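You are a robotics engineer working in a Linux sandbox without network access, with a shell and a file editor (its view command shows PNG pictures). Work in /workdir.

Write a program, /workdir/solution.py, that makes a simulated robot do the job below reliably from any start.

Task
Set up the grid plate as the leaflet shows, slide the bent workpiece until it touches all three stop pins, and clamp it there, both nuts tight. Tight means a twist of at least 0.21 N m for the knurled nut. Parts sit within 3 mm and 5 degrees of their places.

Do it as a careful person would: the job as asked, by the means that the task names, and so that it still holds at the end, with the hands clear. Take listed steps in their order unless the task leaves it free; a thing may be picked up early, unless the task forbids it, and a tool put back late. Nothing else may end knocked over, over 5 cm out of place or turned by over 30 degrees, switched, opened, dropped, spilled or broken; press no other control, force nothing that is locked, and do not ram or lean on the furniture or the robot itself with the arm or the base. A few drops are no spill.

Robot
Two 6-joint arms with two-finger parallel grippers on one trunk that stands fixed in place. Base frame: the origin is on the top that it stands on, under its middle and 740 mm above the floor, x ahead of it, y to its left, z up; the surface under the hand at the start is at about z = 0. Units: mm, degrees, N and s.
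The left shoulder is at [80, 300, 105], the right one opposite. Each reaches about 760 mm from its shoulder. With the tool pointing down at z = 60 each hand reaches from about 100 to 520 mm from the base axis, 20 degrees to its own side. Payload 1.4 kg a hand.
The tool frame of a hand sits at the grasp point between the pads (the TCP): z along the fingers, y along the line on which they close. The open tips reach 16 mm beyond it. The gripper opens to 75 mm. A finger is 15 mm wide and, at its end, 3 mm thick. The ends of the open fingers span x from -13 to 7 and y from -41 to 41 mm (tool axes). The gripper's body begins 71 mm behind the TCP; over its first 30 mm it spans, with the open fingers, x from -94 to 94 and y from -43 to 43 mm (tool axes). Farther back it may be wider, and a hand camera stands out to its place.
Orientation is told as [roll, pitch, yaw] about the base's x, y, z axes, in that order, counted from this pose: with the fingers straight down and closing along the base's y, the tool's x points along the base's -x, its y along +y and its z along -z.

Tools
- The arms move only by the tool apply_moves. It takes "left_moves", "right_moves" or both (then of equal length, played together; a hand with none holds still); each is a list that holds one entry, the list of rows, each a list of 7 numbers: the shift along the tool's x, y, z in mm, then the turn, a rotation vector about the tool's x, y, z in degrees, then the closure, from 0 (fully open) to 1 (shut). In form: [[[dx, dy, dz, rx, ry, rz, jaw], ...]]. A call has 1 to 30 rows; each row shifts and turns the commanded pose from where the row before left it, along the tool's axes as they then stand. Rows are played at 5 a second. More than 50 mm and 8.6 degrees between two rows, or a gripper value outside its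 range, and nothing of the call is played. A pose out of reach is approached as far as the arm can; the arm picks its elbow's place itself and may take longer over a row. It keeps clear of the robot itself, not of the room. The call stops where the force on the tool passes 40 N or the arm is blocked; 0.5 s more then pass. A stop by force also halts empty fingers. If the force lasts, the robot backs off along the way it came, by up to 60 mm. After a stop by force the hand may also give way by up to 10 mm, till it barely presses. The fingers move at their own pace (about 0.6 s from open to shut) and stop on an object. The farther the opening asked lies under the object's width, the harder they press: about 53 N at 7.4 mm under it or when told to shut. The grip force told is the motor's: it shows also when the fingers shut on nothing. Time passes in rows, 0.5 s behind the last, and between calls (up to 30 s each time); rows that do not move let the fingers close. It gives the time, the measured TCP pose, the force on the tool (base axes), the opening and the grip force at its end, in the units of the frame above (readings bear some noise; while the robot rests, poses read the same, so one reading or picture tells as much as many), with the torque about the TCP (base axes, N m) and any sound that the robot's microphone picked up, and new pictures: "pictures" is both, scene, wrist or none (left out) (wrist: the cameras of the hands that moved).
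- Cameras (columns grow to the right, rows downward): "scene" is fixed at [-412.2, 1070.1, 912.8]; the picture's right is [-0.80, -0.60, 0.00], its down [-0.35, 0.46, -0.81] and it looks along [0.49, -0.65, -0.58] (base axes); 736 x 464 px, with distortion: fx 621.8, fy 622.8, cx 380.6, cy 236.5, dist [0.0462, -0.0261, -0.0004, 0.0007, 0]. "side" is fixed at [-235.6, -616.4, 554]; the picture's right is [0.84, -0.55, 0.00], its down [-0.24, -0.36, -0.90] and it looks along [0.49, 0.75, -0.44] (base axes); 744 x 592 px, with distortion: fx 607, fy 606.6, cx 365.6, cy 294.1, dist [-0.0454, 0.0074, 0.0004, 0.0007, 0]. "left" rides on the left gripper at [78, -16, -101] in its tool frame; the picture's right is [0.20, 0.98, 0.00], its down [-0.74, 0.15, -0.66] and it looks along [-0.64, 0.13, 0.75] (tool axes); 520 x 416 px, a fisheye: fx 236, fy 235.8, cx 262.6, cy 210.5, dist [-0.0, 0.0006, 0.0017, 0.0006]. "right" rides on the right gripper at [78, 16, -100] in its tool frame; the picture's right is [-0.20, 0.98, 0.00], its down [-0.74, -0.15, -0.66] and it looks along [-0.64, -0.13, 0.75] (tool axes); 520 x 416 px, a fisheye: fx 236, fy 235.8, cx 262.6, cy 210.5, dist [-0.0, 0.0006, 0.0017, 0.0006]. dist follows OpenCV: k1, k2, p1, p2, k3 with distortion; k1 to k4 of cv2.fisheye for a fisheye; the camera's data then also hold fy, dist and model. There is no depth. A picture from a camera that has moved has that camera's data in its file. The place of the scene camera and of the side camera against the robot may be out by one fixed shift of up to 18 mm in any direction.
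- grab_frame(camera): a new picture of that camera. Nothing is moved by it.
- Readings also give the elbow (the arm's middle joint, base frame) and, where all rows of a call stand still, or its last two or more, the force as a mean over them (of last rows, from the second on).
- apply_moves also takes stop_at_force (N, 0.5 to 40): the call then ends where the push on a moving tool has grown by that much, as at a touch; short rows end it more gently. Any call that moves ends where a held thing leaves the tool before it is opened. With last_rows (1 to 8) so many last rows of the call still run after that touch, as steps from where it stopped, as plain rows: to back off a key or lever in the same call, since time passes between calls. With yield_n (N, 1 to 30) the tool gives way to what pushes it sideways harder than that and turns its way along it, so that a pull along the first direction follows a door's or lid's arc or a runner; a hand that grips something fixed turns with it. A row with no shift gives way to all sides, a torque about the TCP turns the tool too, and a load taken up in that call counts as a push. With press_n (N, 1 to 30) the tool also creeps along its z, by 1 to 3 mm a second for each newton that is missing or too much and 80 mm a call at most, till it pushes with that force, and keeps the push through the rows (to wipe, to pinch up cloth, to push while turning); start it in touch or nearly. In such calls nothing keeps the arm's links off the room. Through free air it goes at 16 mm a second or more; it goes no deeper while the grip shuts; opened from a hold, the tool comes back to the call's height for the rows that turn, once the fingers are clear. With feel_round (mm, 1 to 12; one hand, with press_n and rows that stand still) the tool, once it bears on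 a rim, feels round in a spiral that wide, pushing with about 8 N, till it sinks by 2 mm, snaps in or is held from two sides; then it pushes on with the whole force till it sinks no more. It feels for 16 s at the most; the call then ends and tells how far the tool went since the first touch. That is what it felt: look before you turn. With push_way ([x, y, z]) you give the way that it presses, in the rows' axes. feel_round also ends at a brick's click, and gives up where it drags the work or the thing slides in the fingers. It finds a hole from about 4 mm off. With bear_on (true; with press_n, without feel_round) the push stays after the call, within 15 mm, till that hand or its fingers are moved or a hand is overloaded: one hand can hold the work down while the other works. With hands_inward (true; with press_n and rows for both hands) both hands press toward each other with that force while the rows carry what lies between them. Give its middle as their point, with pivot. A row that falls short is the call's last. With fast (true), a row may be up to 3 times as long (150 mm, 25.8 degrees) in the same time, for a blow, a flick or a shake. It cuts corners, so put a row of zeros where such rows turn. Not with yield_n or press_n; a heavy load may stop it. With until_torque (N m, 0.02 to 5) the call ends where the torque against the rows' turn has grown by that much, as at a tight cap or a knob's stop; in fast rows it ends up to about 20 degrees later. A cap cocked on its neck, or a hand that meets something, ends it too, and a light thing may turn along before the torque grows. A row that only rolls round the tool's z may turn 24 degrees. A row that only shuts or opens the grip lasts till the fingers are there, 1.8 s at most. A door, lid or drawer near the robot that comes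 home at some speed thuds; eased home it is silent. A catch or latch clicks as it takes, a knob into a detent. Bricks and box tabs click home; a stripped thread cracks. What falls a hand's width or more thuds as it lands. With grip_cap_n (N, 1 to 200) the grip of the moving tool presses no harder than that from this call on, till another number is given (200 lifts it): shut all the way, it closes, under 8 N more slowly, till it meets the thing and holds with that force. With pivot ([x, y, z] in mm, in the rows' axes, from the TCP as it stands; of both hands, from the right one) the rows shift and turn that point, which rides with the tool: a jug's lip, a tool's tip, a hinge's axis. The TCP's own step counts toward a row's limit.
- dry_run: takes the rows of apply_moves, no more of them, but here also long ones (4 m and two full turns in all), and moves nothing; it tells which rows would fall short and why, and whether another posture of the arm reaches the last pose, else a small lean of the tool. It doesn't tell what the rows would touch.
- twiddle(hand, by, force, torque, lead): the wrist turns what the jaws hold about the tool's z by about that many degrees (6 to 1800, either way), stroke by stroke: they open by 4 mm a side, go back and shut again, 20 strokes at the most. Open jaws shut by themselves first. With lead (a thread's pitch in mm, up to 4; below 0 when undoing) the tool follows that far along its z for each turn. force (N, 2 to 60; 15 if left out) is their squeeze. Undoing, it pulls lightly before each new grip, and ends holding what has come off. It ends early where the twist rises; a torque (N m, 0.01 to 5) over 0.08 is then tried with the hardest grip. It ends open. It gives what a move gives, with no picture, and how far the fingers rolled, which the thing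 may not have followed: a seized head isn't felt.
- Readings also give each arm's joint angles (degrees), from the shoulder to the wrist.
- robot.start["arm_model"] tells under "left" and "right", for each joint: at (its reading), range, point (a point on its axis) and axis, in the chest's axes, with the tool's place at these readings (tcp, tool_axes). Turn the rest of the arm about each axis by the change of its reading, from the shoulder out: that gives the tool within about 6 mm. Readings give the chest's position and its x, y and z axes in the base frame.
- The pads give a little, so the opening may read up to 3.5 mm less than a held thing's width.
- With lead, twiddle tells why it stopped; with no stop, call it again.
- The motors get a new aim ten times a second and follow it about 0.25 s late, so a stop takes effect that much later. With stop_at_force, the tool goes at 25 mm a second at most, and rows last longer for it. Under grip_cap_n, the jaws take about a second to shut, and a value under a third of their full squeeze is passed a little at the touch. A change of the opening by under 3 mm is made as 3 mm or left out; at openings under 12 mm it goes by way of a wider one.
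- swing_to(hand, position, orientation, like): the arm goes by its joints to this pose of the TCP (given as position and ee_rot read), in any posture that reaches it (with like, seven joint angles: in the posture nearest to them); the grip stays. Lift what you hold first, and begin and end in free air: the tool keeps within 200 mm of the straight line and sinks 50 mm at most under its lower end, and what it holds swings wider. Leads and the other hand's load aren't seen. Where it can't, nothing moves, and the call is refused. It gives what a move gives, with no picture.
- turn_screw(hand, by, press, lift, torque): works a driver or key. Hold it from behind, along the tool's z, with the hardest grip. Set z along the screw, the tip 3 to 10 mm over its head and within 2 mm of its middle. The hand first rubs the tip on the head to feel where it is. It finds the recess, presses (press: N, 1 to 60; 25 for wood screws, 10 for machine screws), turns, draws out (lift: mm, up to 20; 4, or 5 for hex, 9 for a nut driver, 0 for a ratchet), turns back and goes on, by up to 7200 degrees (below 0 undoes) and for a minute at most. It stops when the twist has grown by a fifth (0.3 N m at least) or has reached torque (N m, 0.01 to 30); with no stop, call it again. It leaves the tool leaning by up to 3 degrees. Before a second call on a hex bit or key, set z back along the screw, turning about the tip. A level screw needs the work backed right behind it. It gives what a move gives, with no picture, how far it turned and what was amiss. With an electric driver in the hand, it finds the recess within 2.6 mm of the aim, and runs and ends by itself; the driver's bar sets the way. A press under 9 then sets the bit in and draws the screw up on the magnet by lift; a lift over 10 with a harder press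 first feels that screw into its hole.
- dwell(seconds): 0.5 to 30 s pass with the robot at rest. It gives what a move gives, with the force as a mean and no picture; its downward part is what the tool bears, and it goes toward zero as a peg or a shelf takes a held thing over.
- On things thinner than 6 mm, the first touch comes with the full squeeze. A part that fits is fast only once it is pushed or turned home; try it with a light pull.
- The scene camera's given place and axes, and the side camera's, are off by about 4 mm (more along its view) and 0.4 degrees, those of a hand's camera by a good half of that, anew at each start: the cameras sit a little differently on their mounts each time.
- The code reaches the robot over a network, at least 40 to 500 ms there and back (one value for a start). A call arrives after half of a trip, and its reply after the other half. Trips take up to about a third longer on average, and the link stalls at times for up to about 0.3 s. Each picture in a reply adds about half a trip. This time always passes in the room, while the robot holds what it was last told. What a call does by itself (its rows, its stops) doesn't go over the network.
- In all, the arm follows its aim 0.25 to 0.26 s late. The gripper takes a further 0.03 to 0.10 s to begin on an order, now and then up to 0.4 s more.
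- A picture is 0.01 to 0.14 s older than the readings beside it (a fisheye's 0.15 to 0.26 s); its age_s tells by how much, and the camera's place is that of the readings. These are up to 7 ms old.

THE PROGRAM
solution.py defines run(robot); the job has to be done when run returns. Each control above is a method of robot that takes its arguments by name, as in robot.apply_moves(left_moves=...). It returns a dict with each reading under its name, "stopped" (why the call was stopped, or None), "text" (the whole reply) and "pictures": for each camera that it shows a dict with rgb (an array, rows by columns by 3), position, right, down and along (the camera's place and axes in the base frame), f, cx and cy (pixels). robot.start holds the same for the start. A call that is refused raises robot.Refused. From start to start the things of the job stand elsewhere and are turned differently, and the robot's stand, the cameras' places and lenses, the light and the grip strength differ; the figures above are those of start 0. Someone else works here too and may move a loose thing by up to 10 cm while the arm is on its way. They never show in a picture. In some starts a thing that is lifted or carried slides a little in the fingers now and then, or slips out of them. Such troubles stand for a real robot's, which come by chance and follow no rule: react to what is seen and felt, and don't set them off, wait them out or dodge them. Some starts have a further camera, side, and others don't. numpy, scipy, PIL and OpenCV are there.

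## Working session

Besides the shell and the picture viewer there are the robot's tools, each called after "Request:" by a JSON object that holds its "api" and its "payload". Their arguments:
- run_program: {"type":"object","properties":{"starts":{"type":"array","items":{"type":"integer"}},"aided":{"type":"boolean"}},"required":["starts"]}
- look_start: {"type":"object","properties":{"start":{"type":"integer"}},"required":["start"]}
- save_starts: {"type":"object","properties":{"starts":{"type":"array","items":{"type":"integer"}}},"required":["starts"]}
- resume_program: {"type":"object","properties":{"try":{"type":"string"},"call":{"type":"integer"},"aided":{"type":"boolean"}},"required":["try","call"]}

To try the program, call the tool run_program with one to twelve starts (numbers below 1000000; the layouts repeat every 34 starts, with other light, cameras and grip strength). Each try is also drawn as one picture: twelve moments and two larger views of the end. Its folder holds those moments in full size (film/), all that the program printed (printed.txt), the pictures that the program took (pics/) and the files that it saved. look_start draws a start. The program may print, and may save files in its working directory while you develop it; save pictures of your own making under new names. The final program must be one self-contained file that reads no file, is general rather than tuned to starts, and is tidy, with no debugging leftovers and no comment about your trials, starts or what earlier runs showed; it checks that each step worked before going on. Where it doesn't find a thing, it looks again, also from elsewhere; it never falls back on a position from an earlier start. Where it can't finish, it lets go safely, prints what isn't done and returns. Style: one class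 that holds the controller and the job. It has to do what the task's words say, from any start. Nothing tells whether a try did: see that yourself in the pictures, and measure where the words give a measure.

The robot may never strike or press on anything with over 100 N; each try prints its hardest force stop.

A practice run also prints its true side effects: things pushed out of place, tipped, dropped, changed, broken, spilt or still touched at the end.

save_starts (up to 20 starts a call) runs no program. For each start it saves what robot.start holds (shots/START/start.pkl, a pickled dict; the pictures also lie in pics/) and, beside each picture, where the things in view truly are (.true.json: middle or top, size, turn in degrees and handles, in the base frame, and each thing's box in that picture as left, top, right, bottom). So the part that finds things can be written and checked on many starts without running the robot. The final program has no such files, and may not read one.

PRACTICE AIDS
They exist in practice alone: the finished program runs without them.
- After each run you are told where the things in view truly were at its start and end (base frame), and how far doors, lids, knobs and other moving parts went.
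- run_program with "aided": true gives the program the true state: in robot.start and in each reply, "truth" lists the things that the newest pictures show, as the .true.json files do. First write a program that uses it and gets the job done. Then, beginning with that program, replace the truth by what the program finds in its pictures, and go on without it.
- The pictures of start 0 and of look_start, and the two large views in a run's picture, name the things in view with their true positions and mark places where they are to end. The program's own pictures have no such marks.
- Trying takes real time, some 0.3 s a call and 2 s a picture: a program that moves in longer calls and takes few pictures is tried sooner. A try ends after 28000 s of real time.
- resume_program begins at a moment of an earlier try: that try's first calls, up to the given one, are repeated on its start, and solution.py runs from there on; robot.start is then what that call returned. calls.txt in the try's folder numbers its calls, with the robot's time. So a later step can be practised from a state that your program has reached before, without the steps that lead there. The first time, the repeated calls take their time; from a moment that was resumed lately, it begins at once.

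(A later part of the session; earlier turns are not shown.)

View /workdir/tmp/s7010.png

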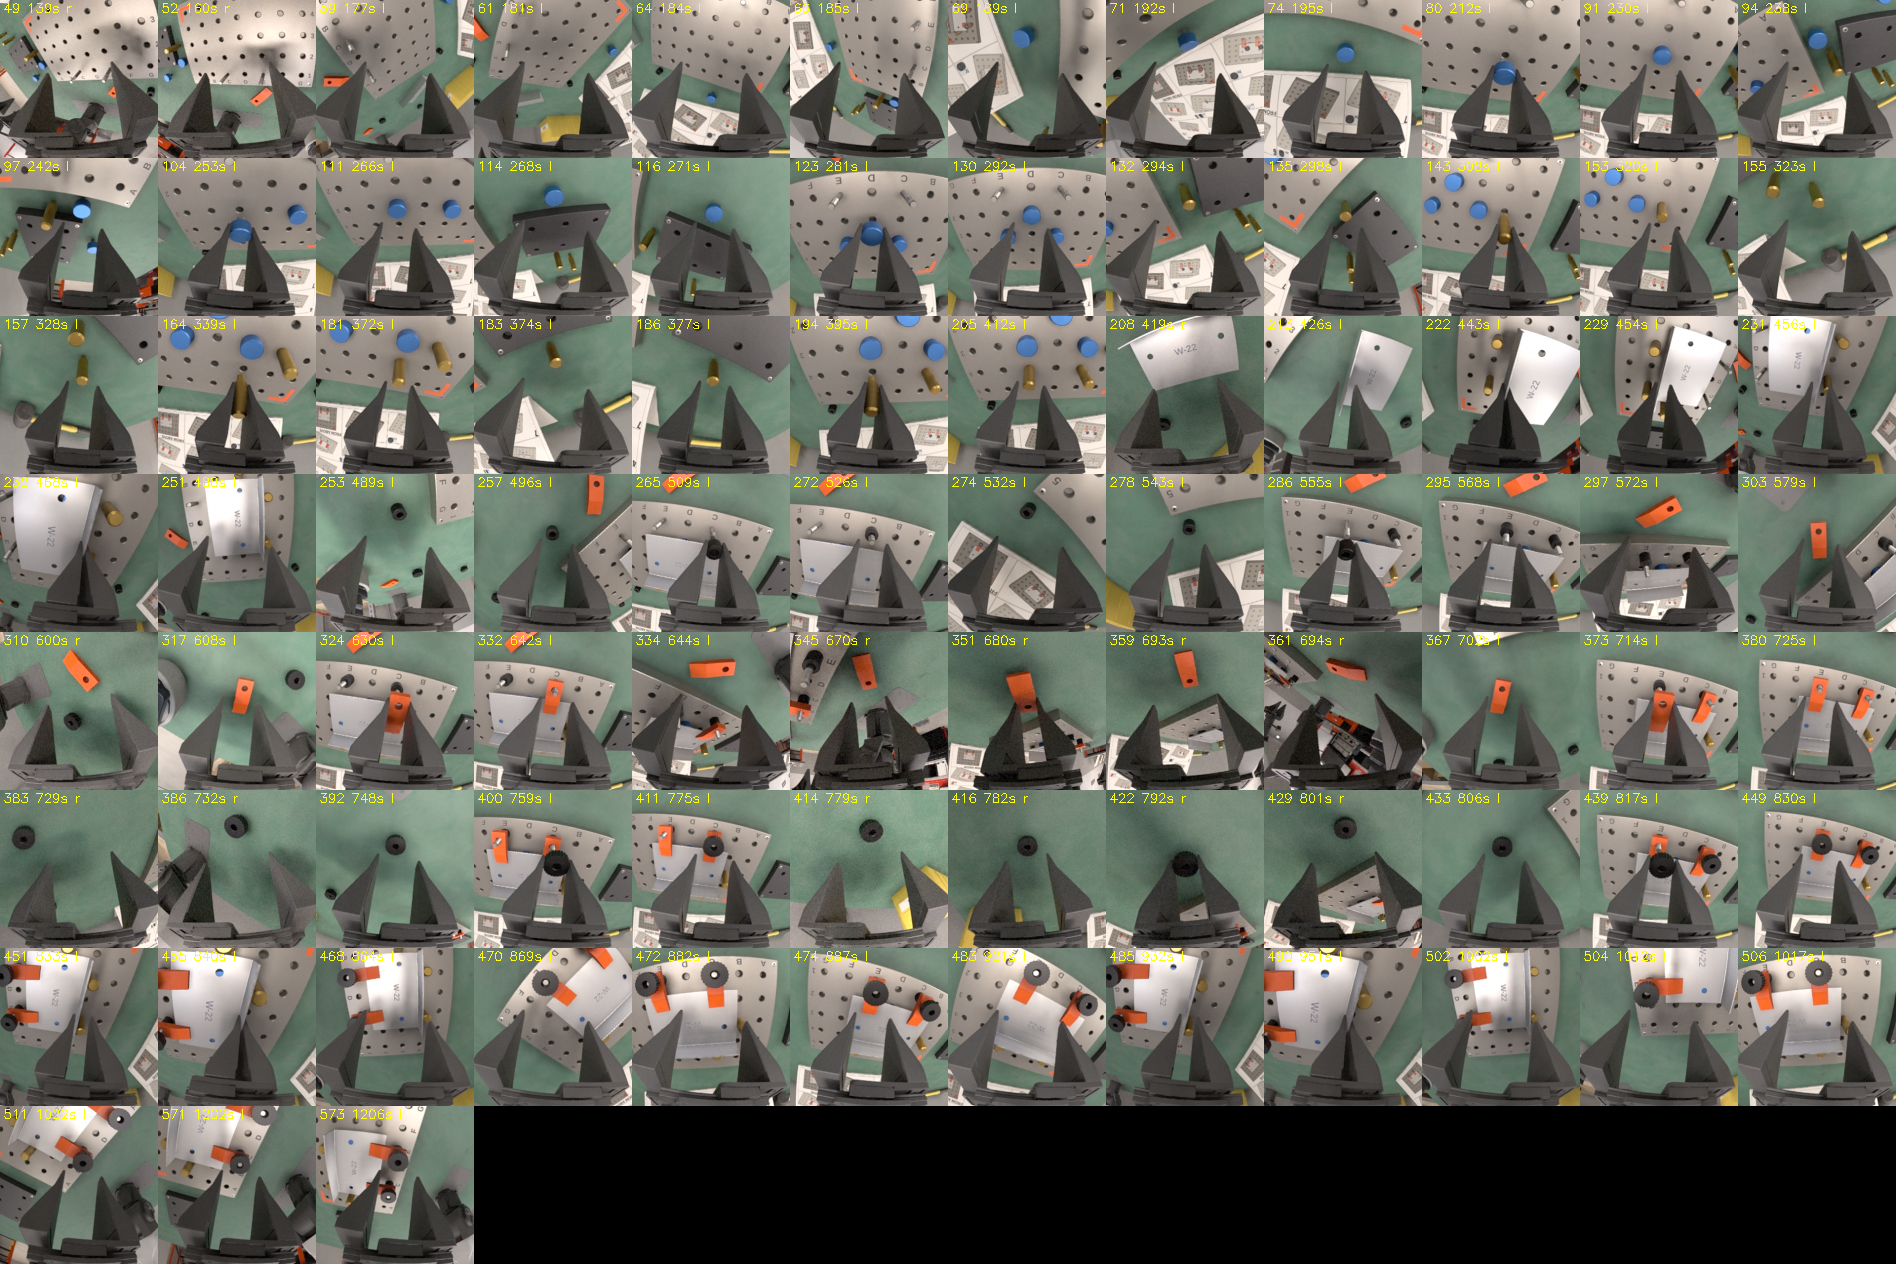

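View /workdir/tmp/s7011.png

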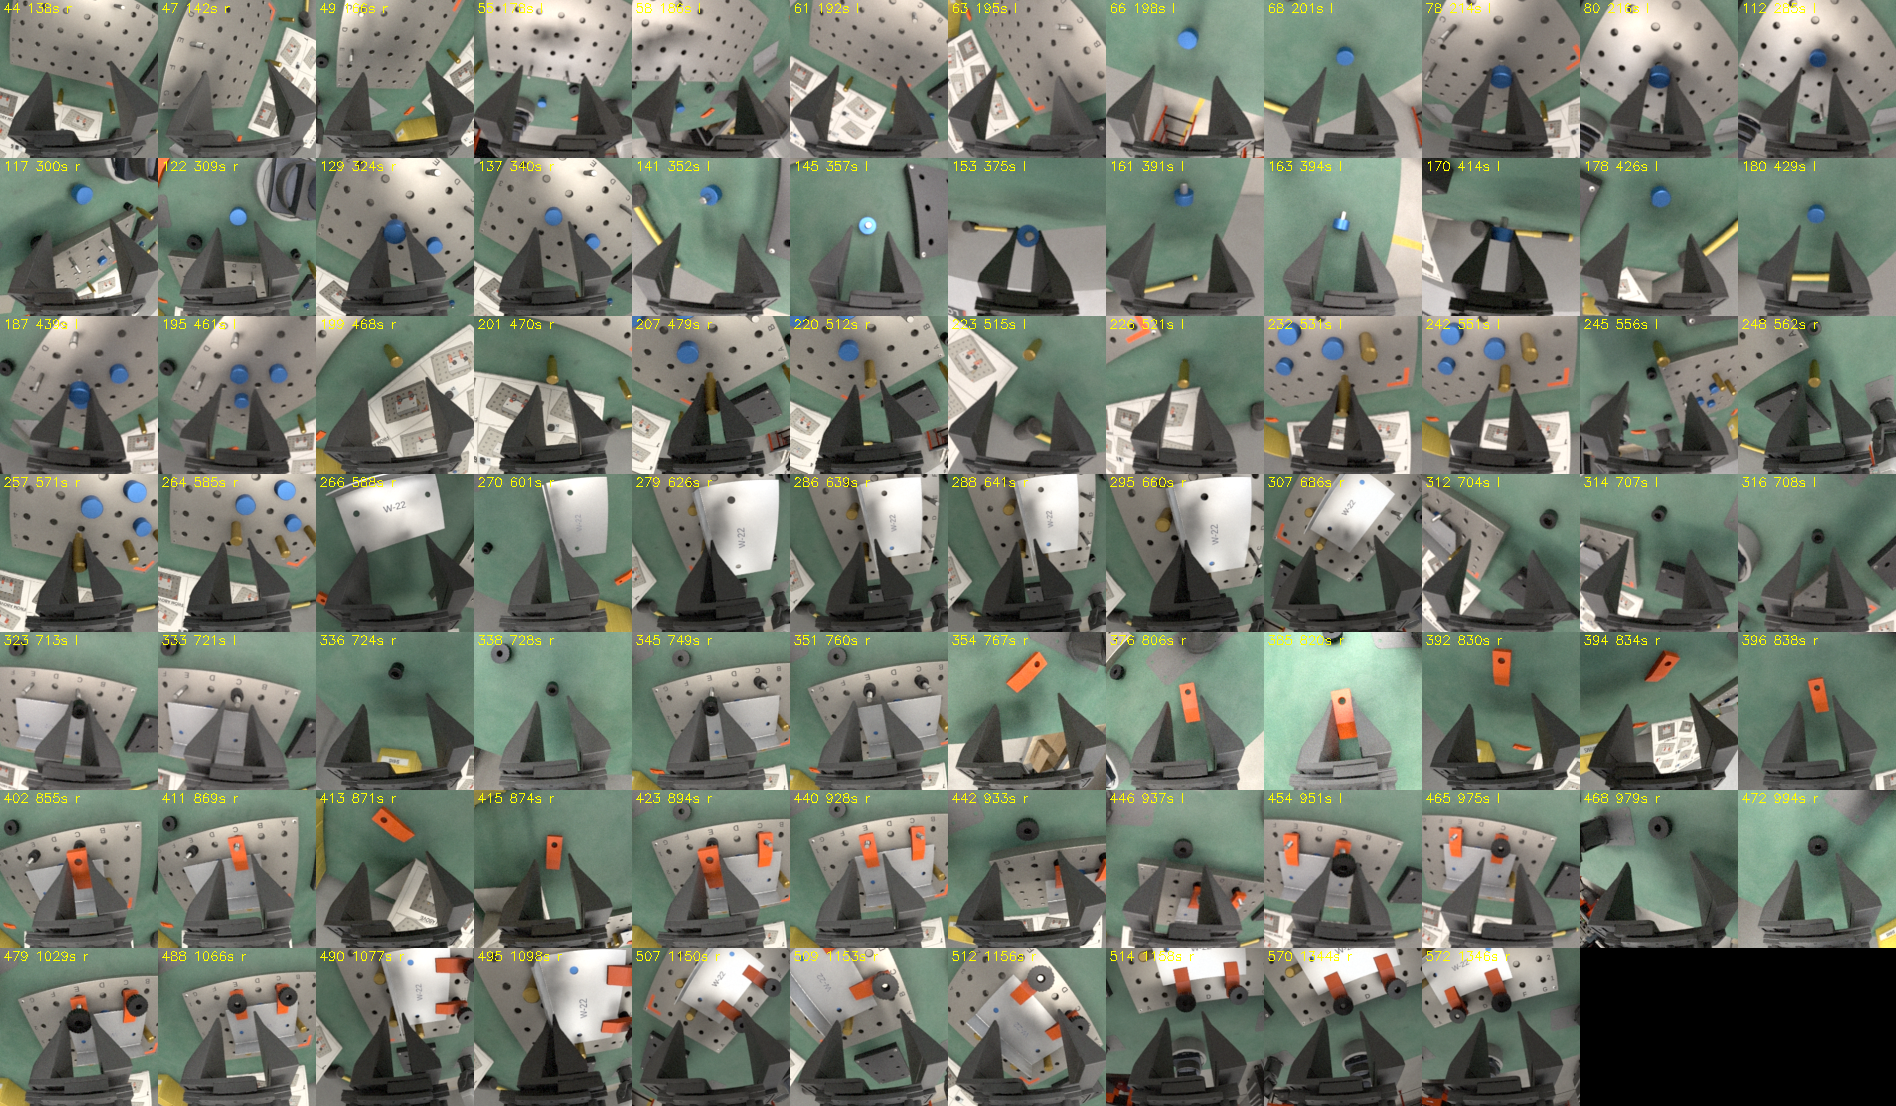

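View /workdir/tmp/s7015.png

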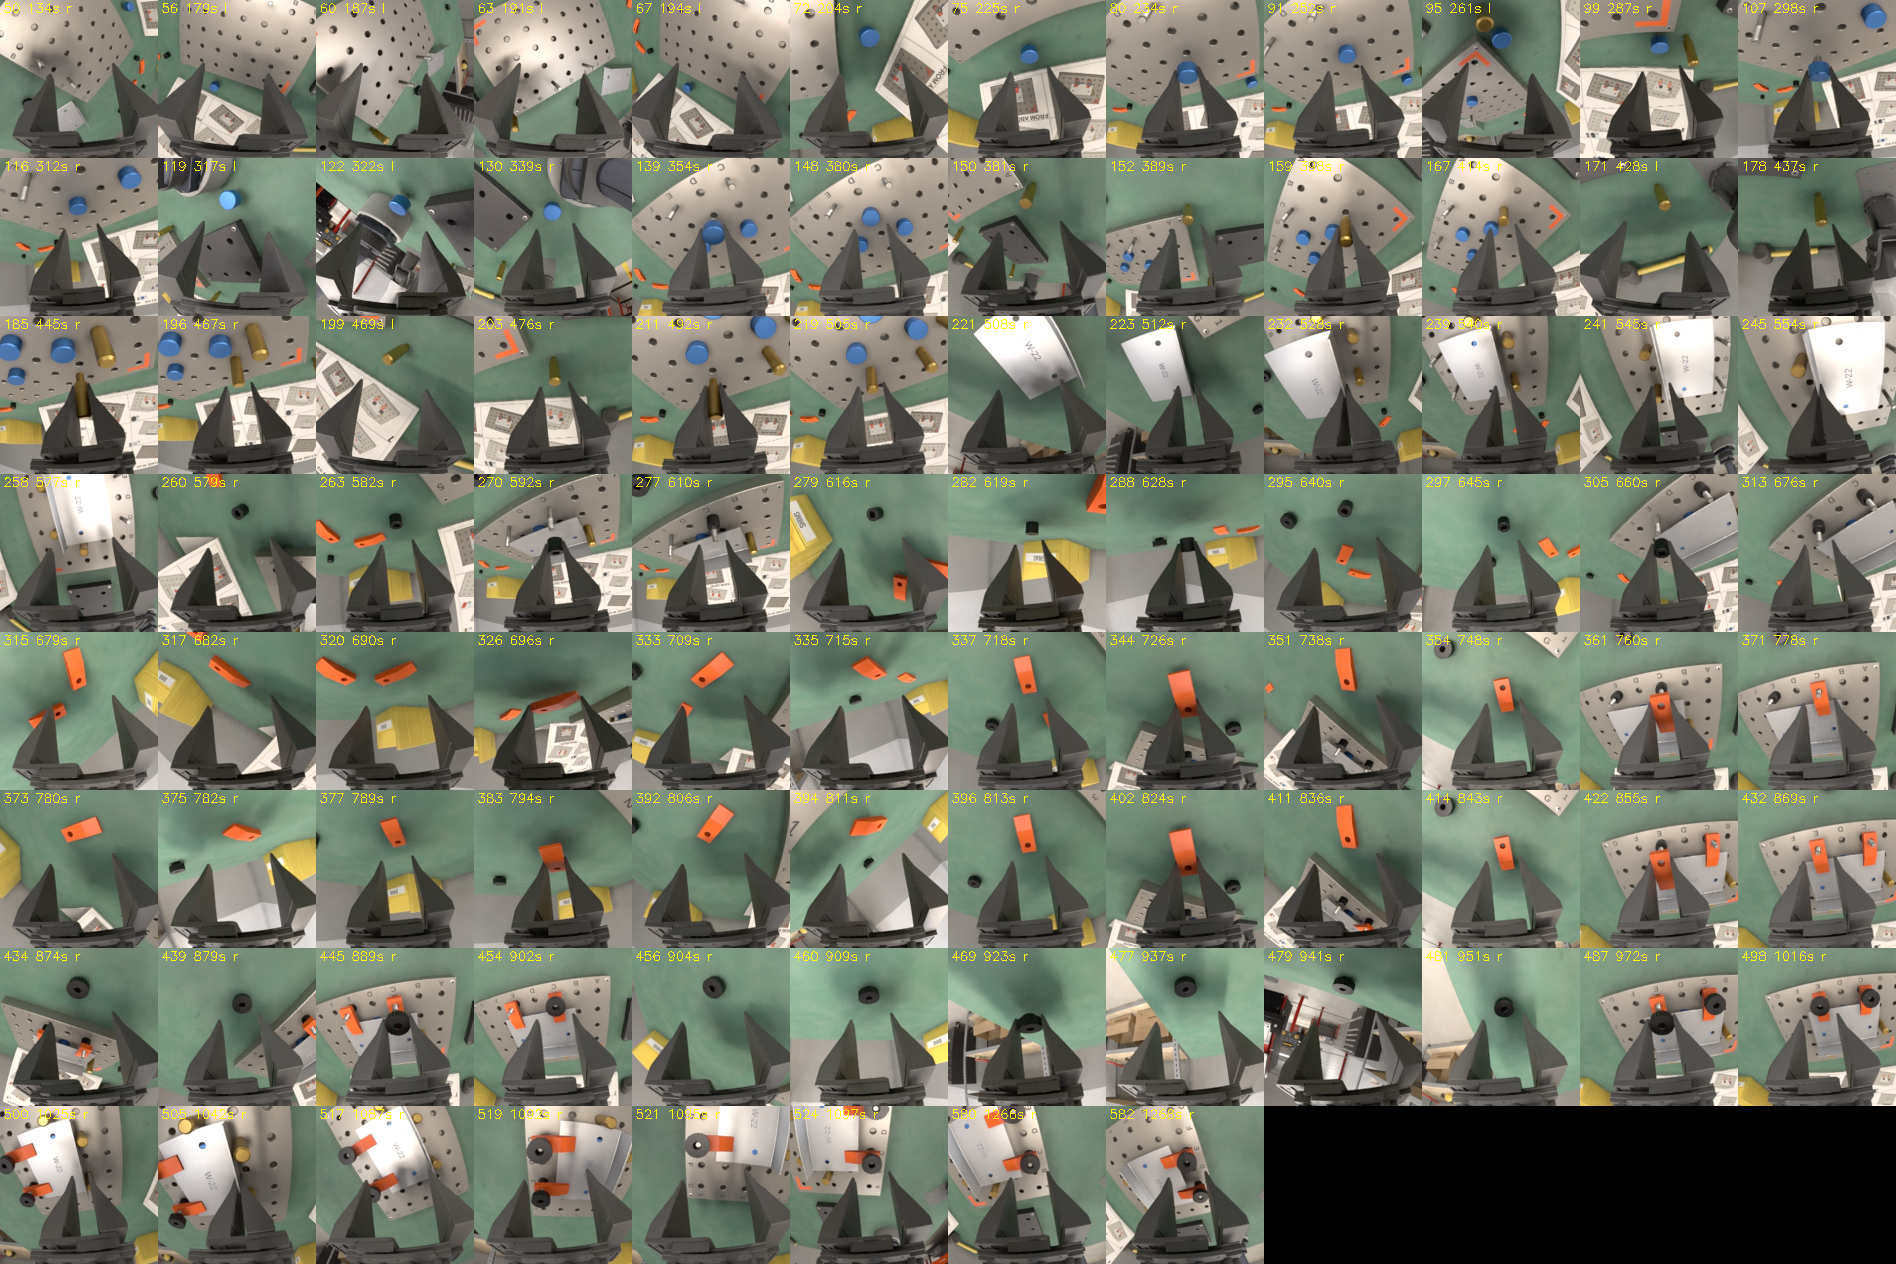

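View /workdir/tmp/s7016.png

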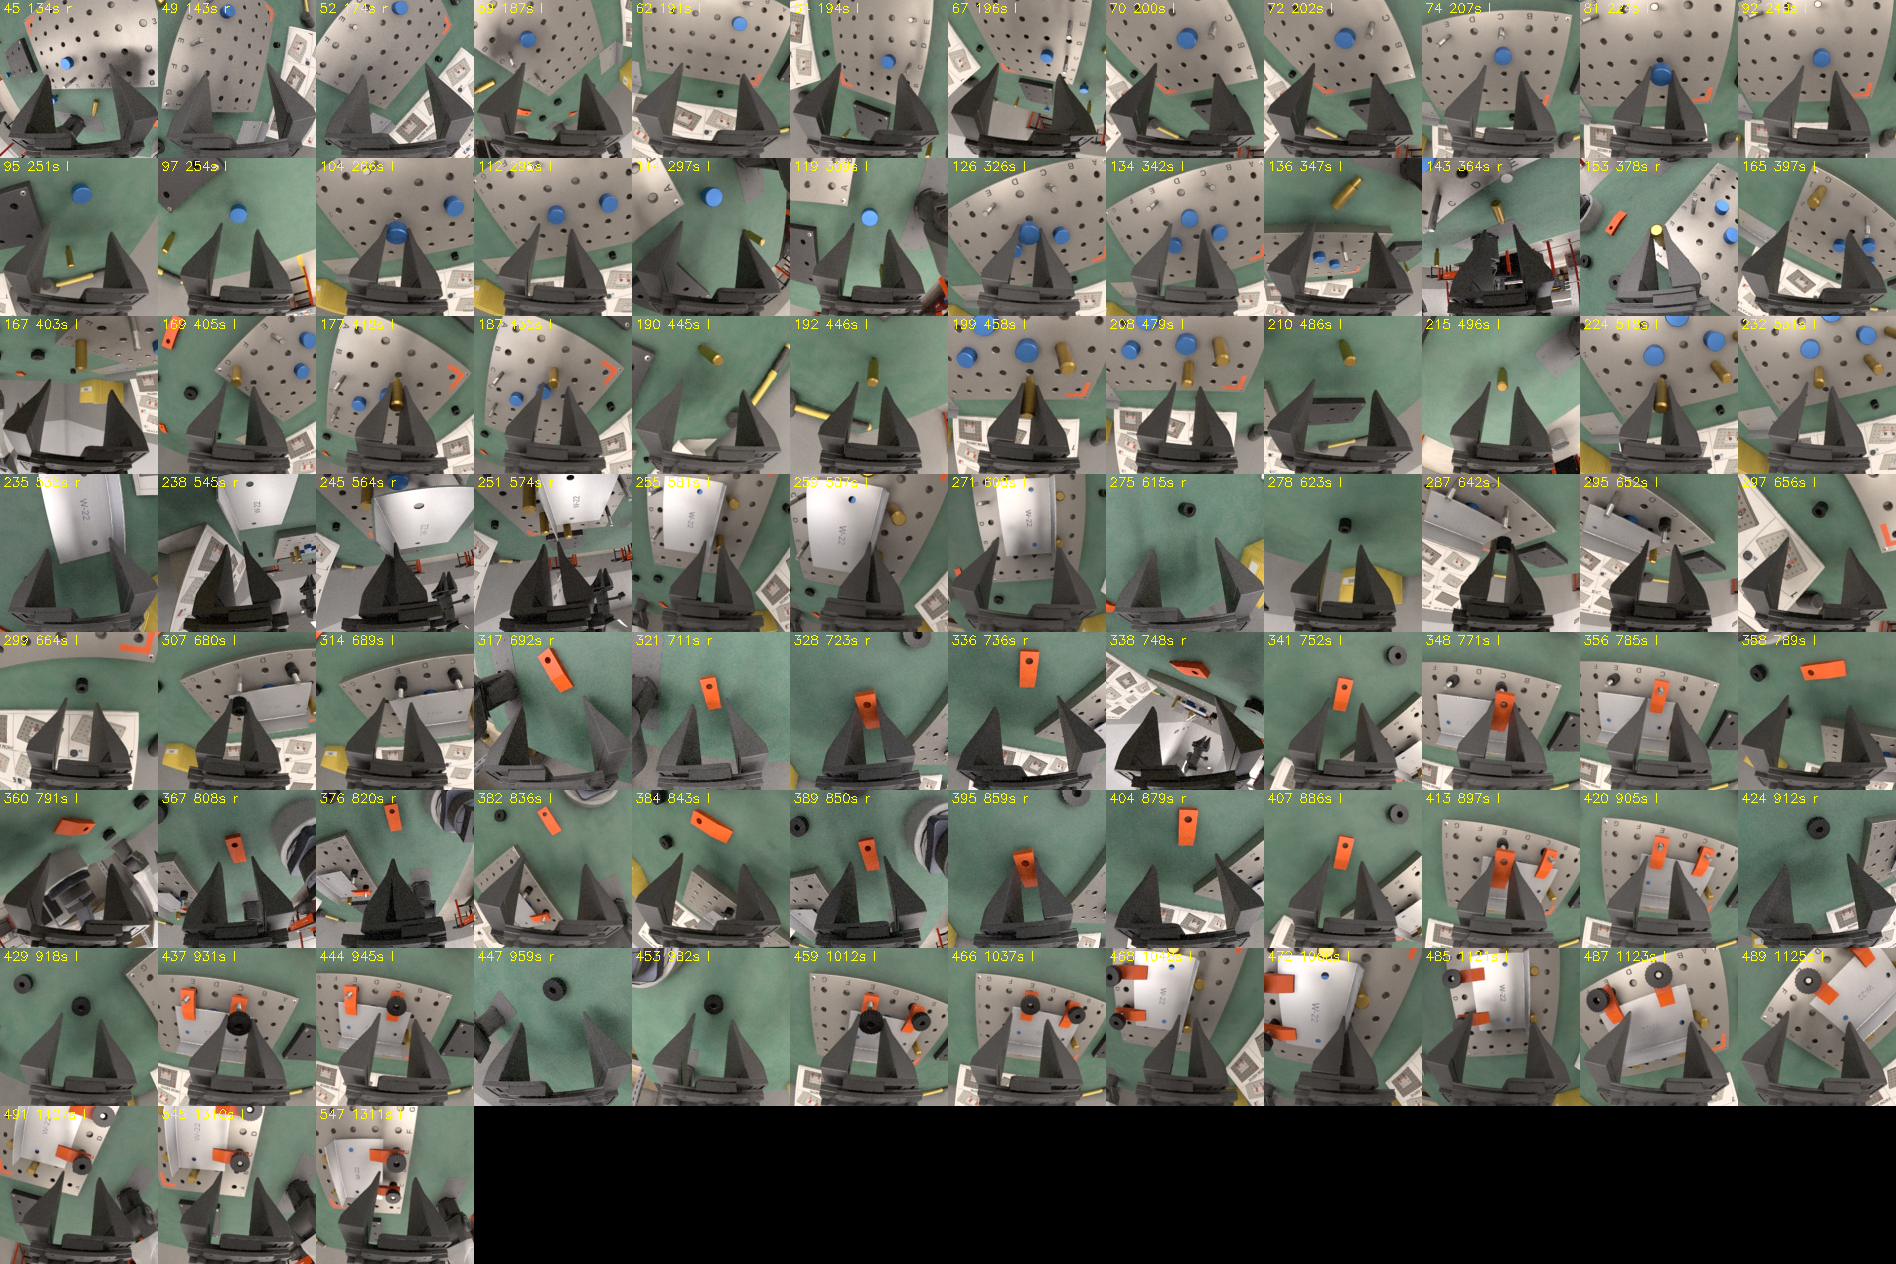

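View /workdir/tmp/s7017.png

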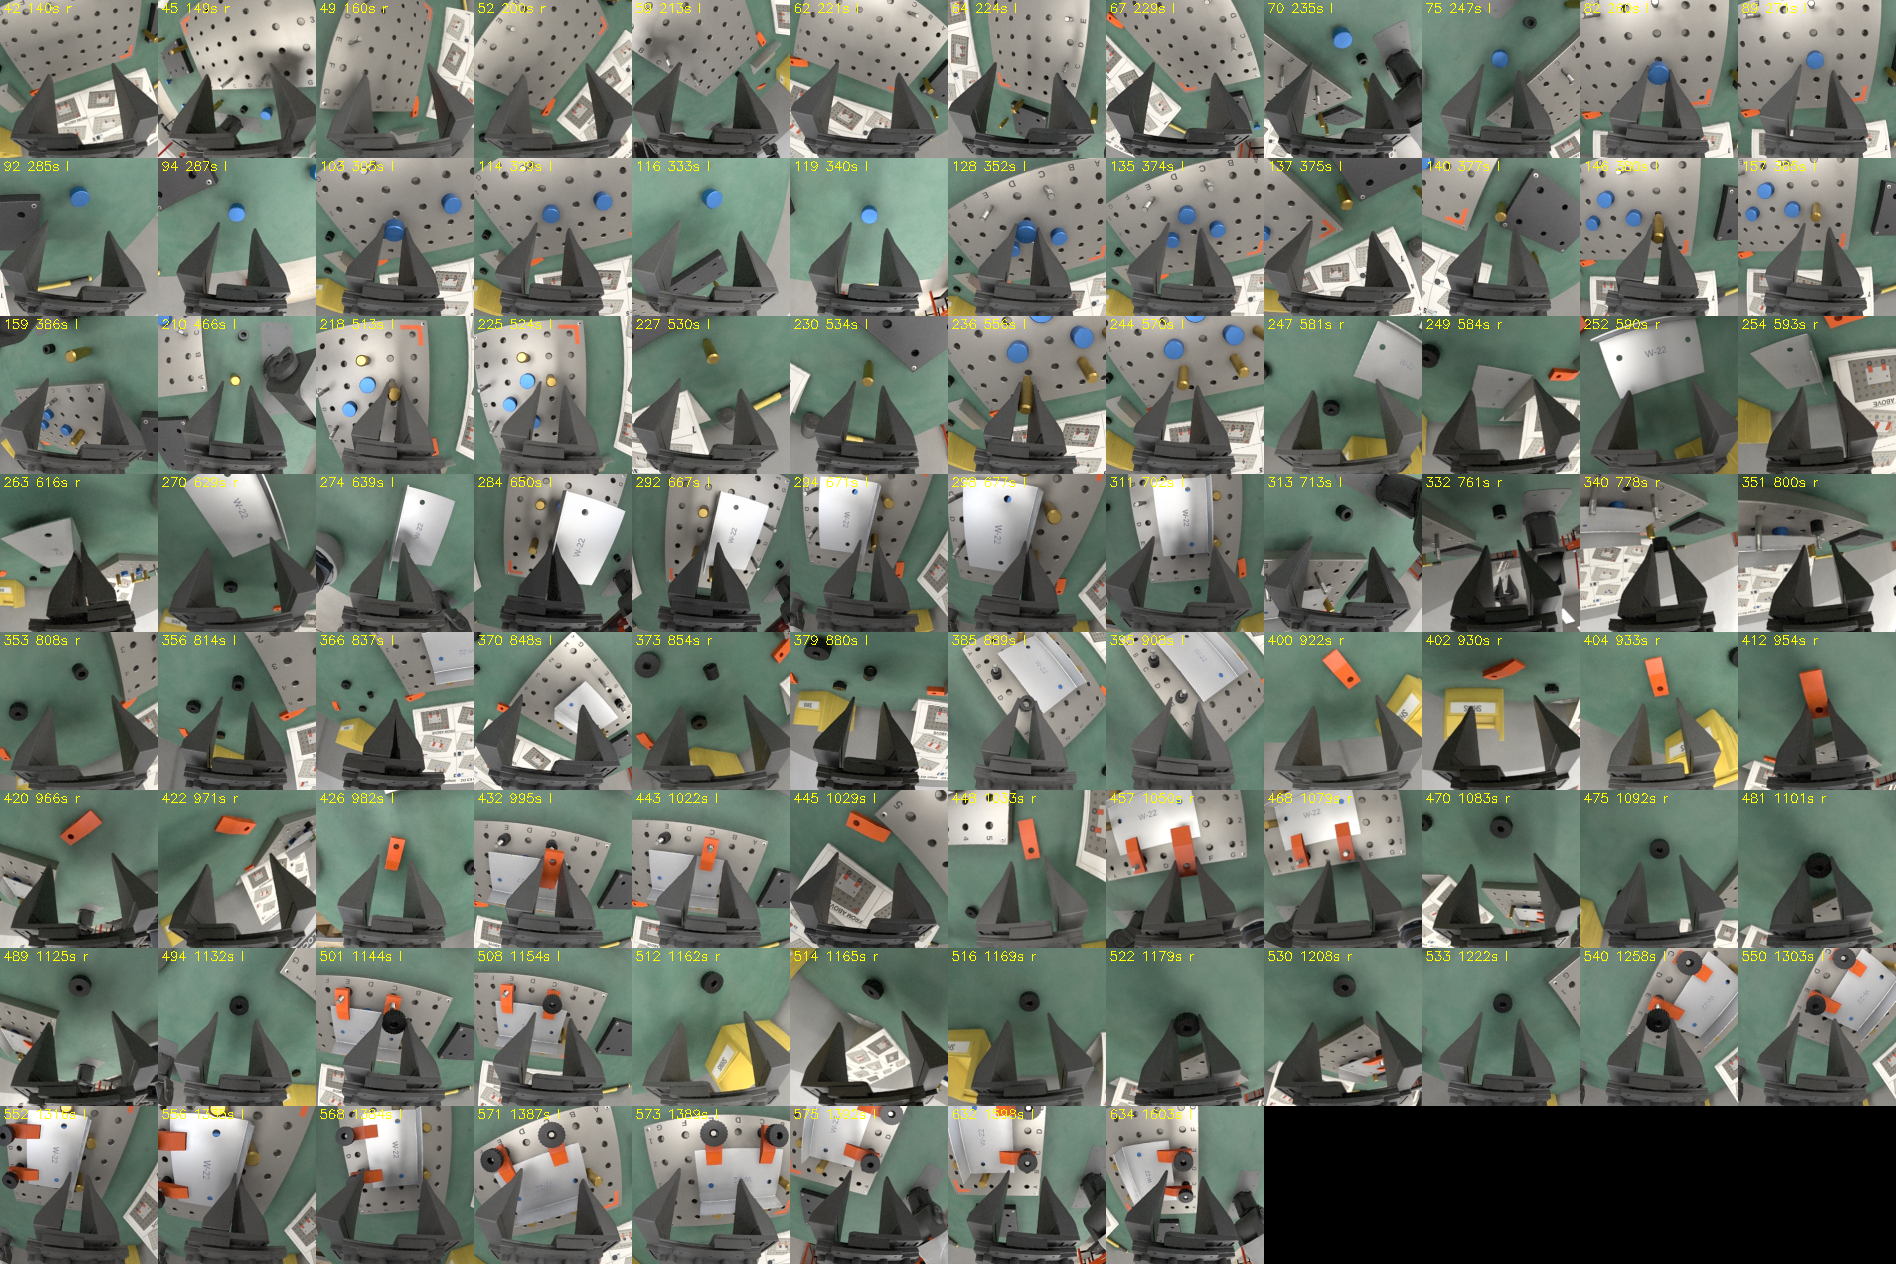

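View /workdir/tmp/s7009.png

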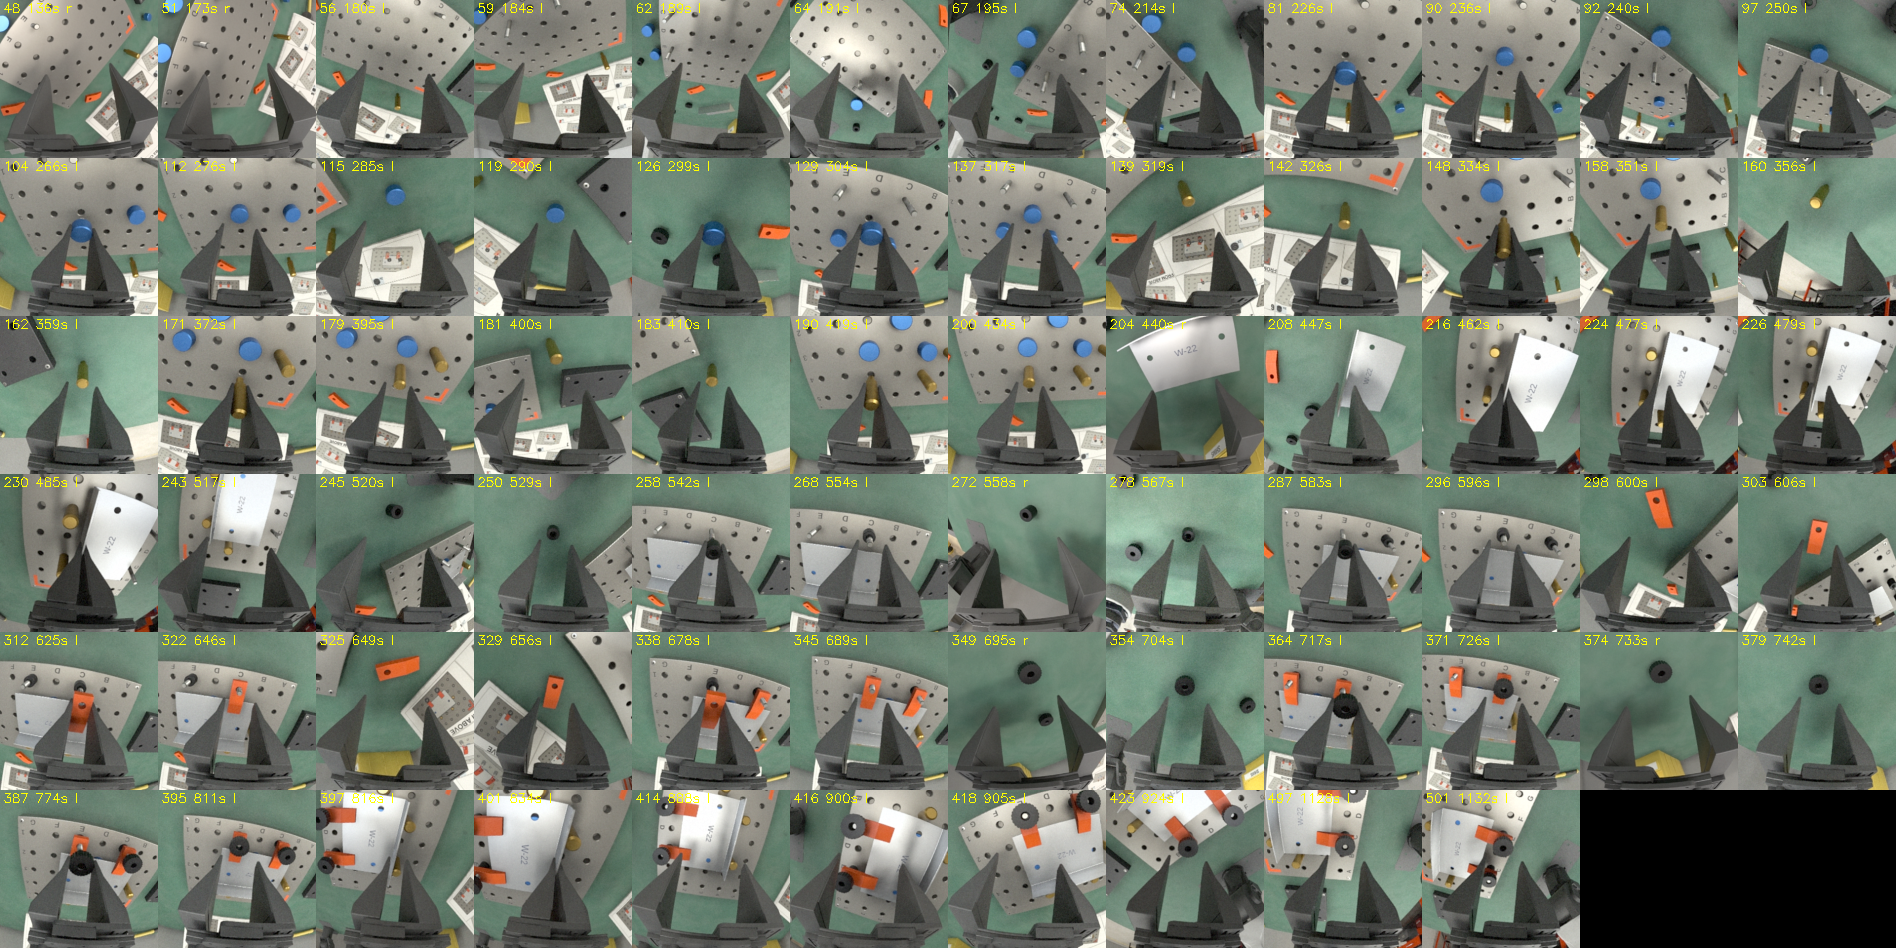

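View /workdir/tmp/s7012.png

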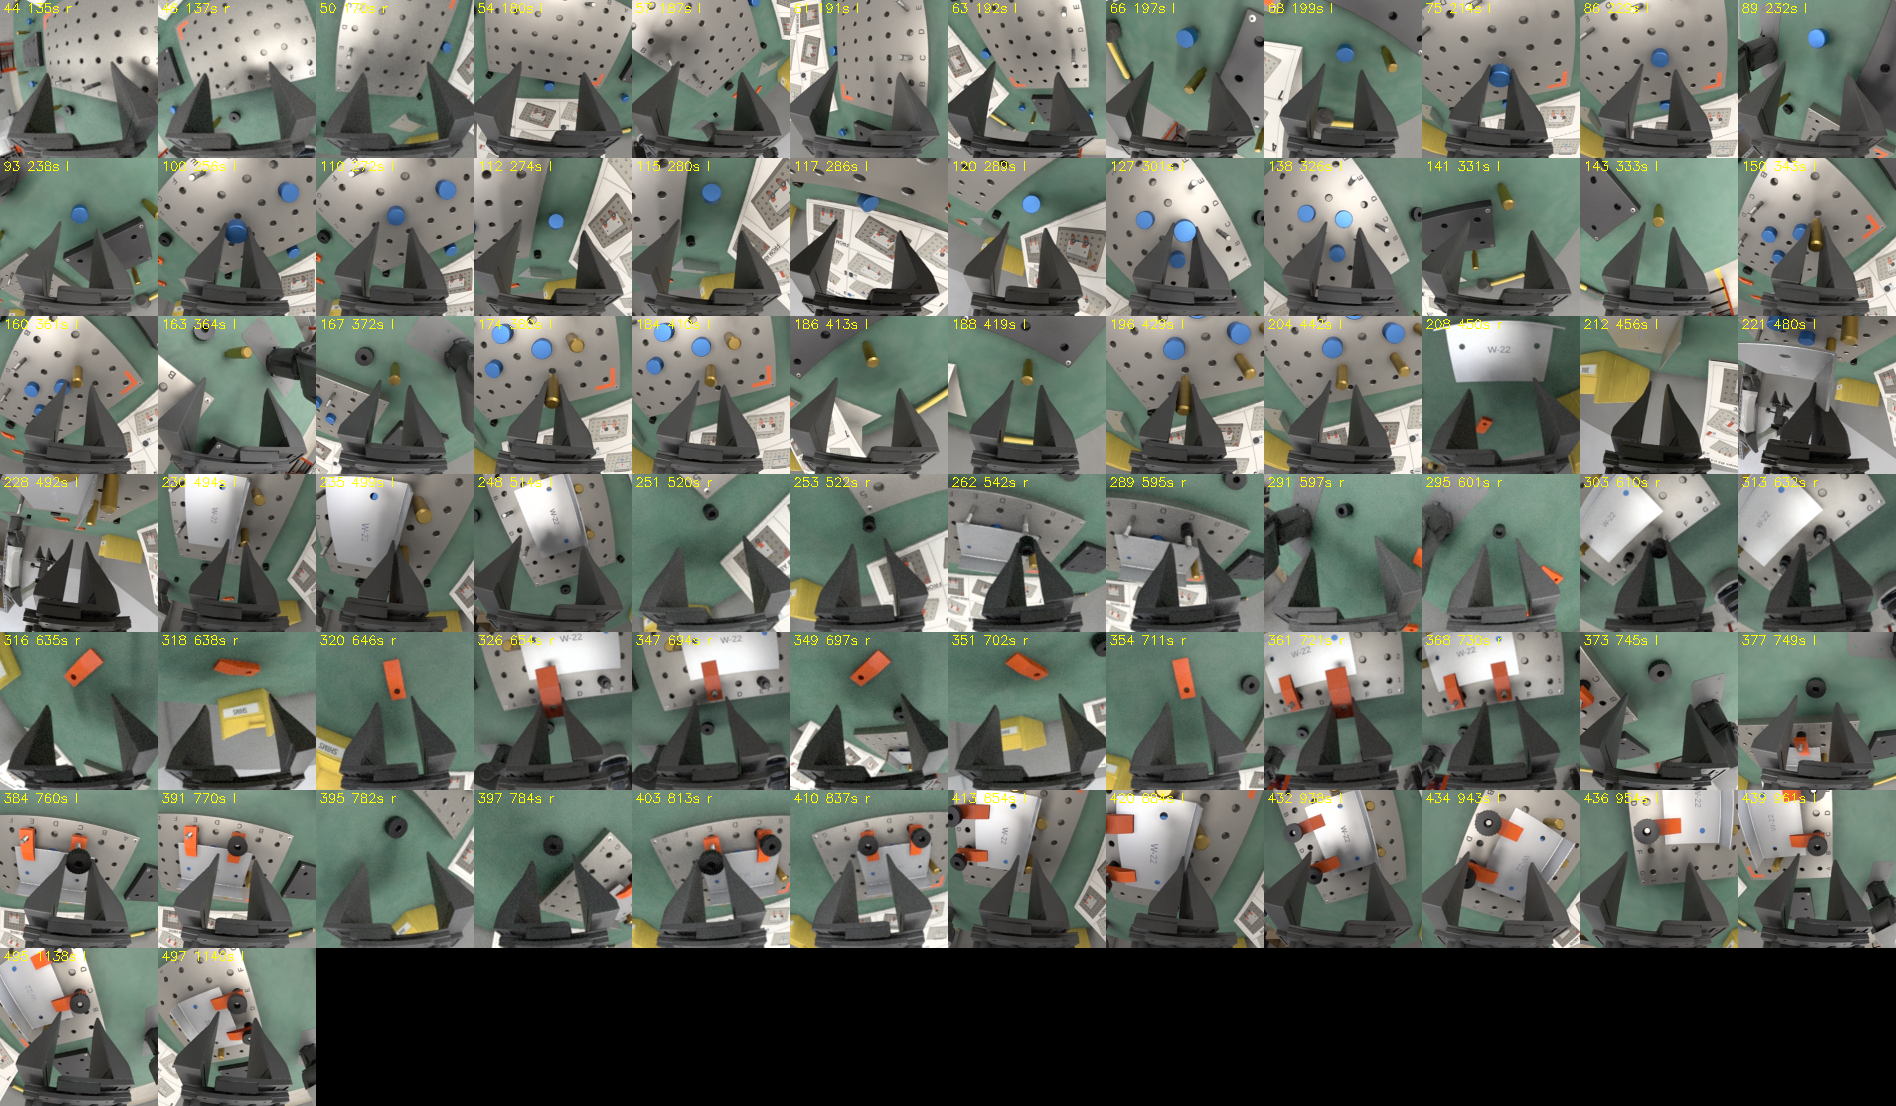

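View /workdir/tmp/s7014.png

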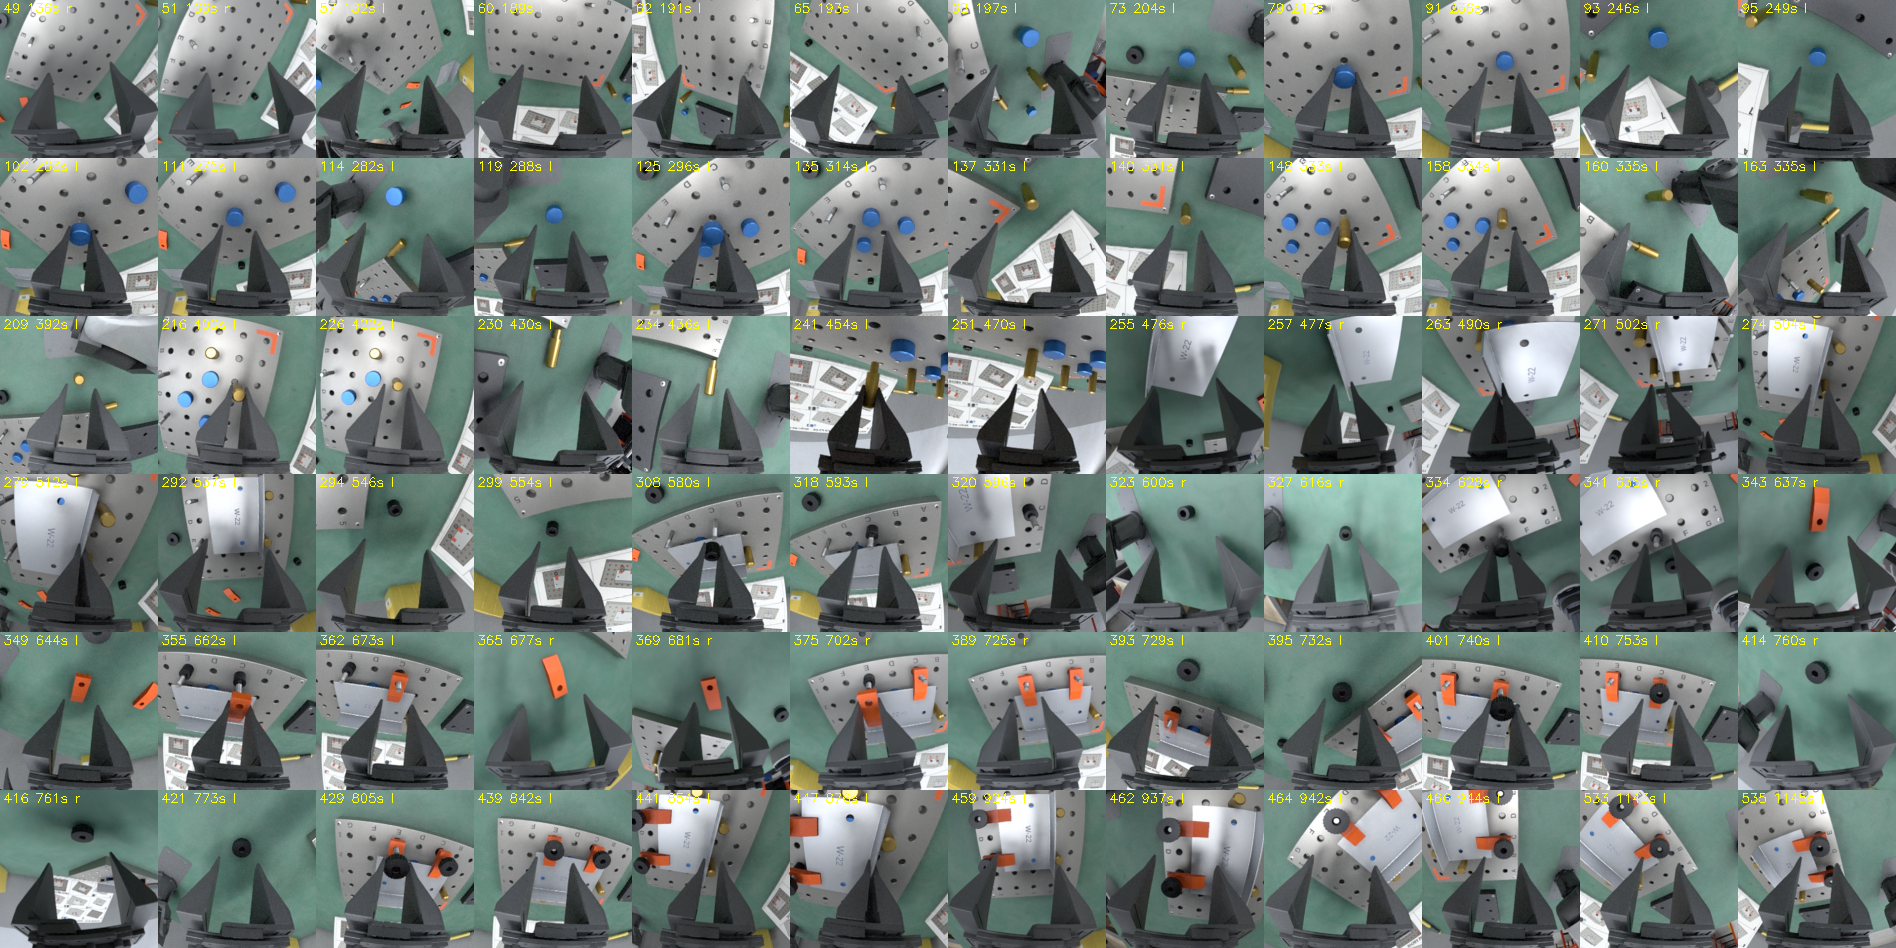

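```bash
cd /workdir && for r in runs/057_* runs/058_*; do cmp solution.py $r/solution.py || echo DIFF $r; done; grep -nE "^(import|from|class|def run)" solution.py; grep -nE "print\(" solution.py; grep -niE "#.*(trial|run |start [0-9]|debug|earlier)" solution.py; tail -8 solution.py
```

```text
6:import re
8:import cv2
9:import numpy as np
10:from scipy.ndimage import map_coordinates, maximum_filter
11:from scipy.optimize import least_squares
12:from scipy.spatial.transform import Rotation
52:class Record:
59:class Unfinished(Exception):
954:class Fixturer:
2289:def run(robot):
837:def footprint(shapes, margin):
1465:        plate, rack = (on_map(footprint(shapes, 6).view(np.uint8), cells) > 0
1500:        known = footprint(fixed, 8)
1504:        self.known = footprint(fixed + self.rack + self.leaflet, 12)
1506:        self.ground = ~grown(np.any(large + [self.bin], 0), 12) & ~footprint(MAST[:1] + self.leaflet, 6)
1518:        self.known |= footprint([shape for part in self.parts for shape in part_solids(part)], 14)
2280:            print("The workpiece is clamped against its three pins and both nuts are tight.")
2284:            print(f"Not done: {trouble}. Not in place: {left or 'nothing'}. The workpiece is not clamped.")
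            left = ", ".join(f"{entry.kind.name} at {entry.hole}" for entry in FIXTURE if entry not in done)
            print(f"Not done: {trouble}. Not in place: {left or 'nothing'}. The workpiece is not clamped.")
        for arm in sorted(self.arms, key=lambda arm: arm is not self.busy):
            self.withdraw(arm)


def run(robot):
    Fixturer(robot).run()
```

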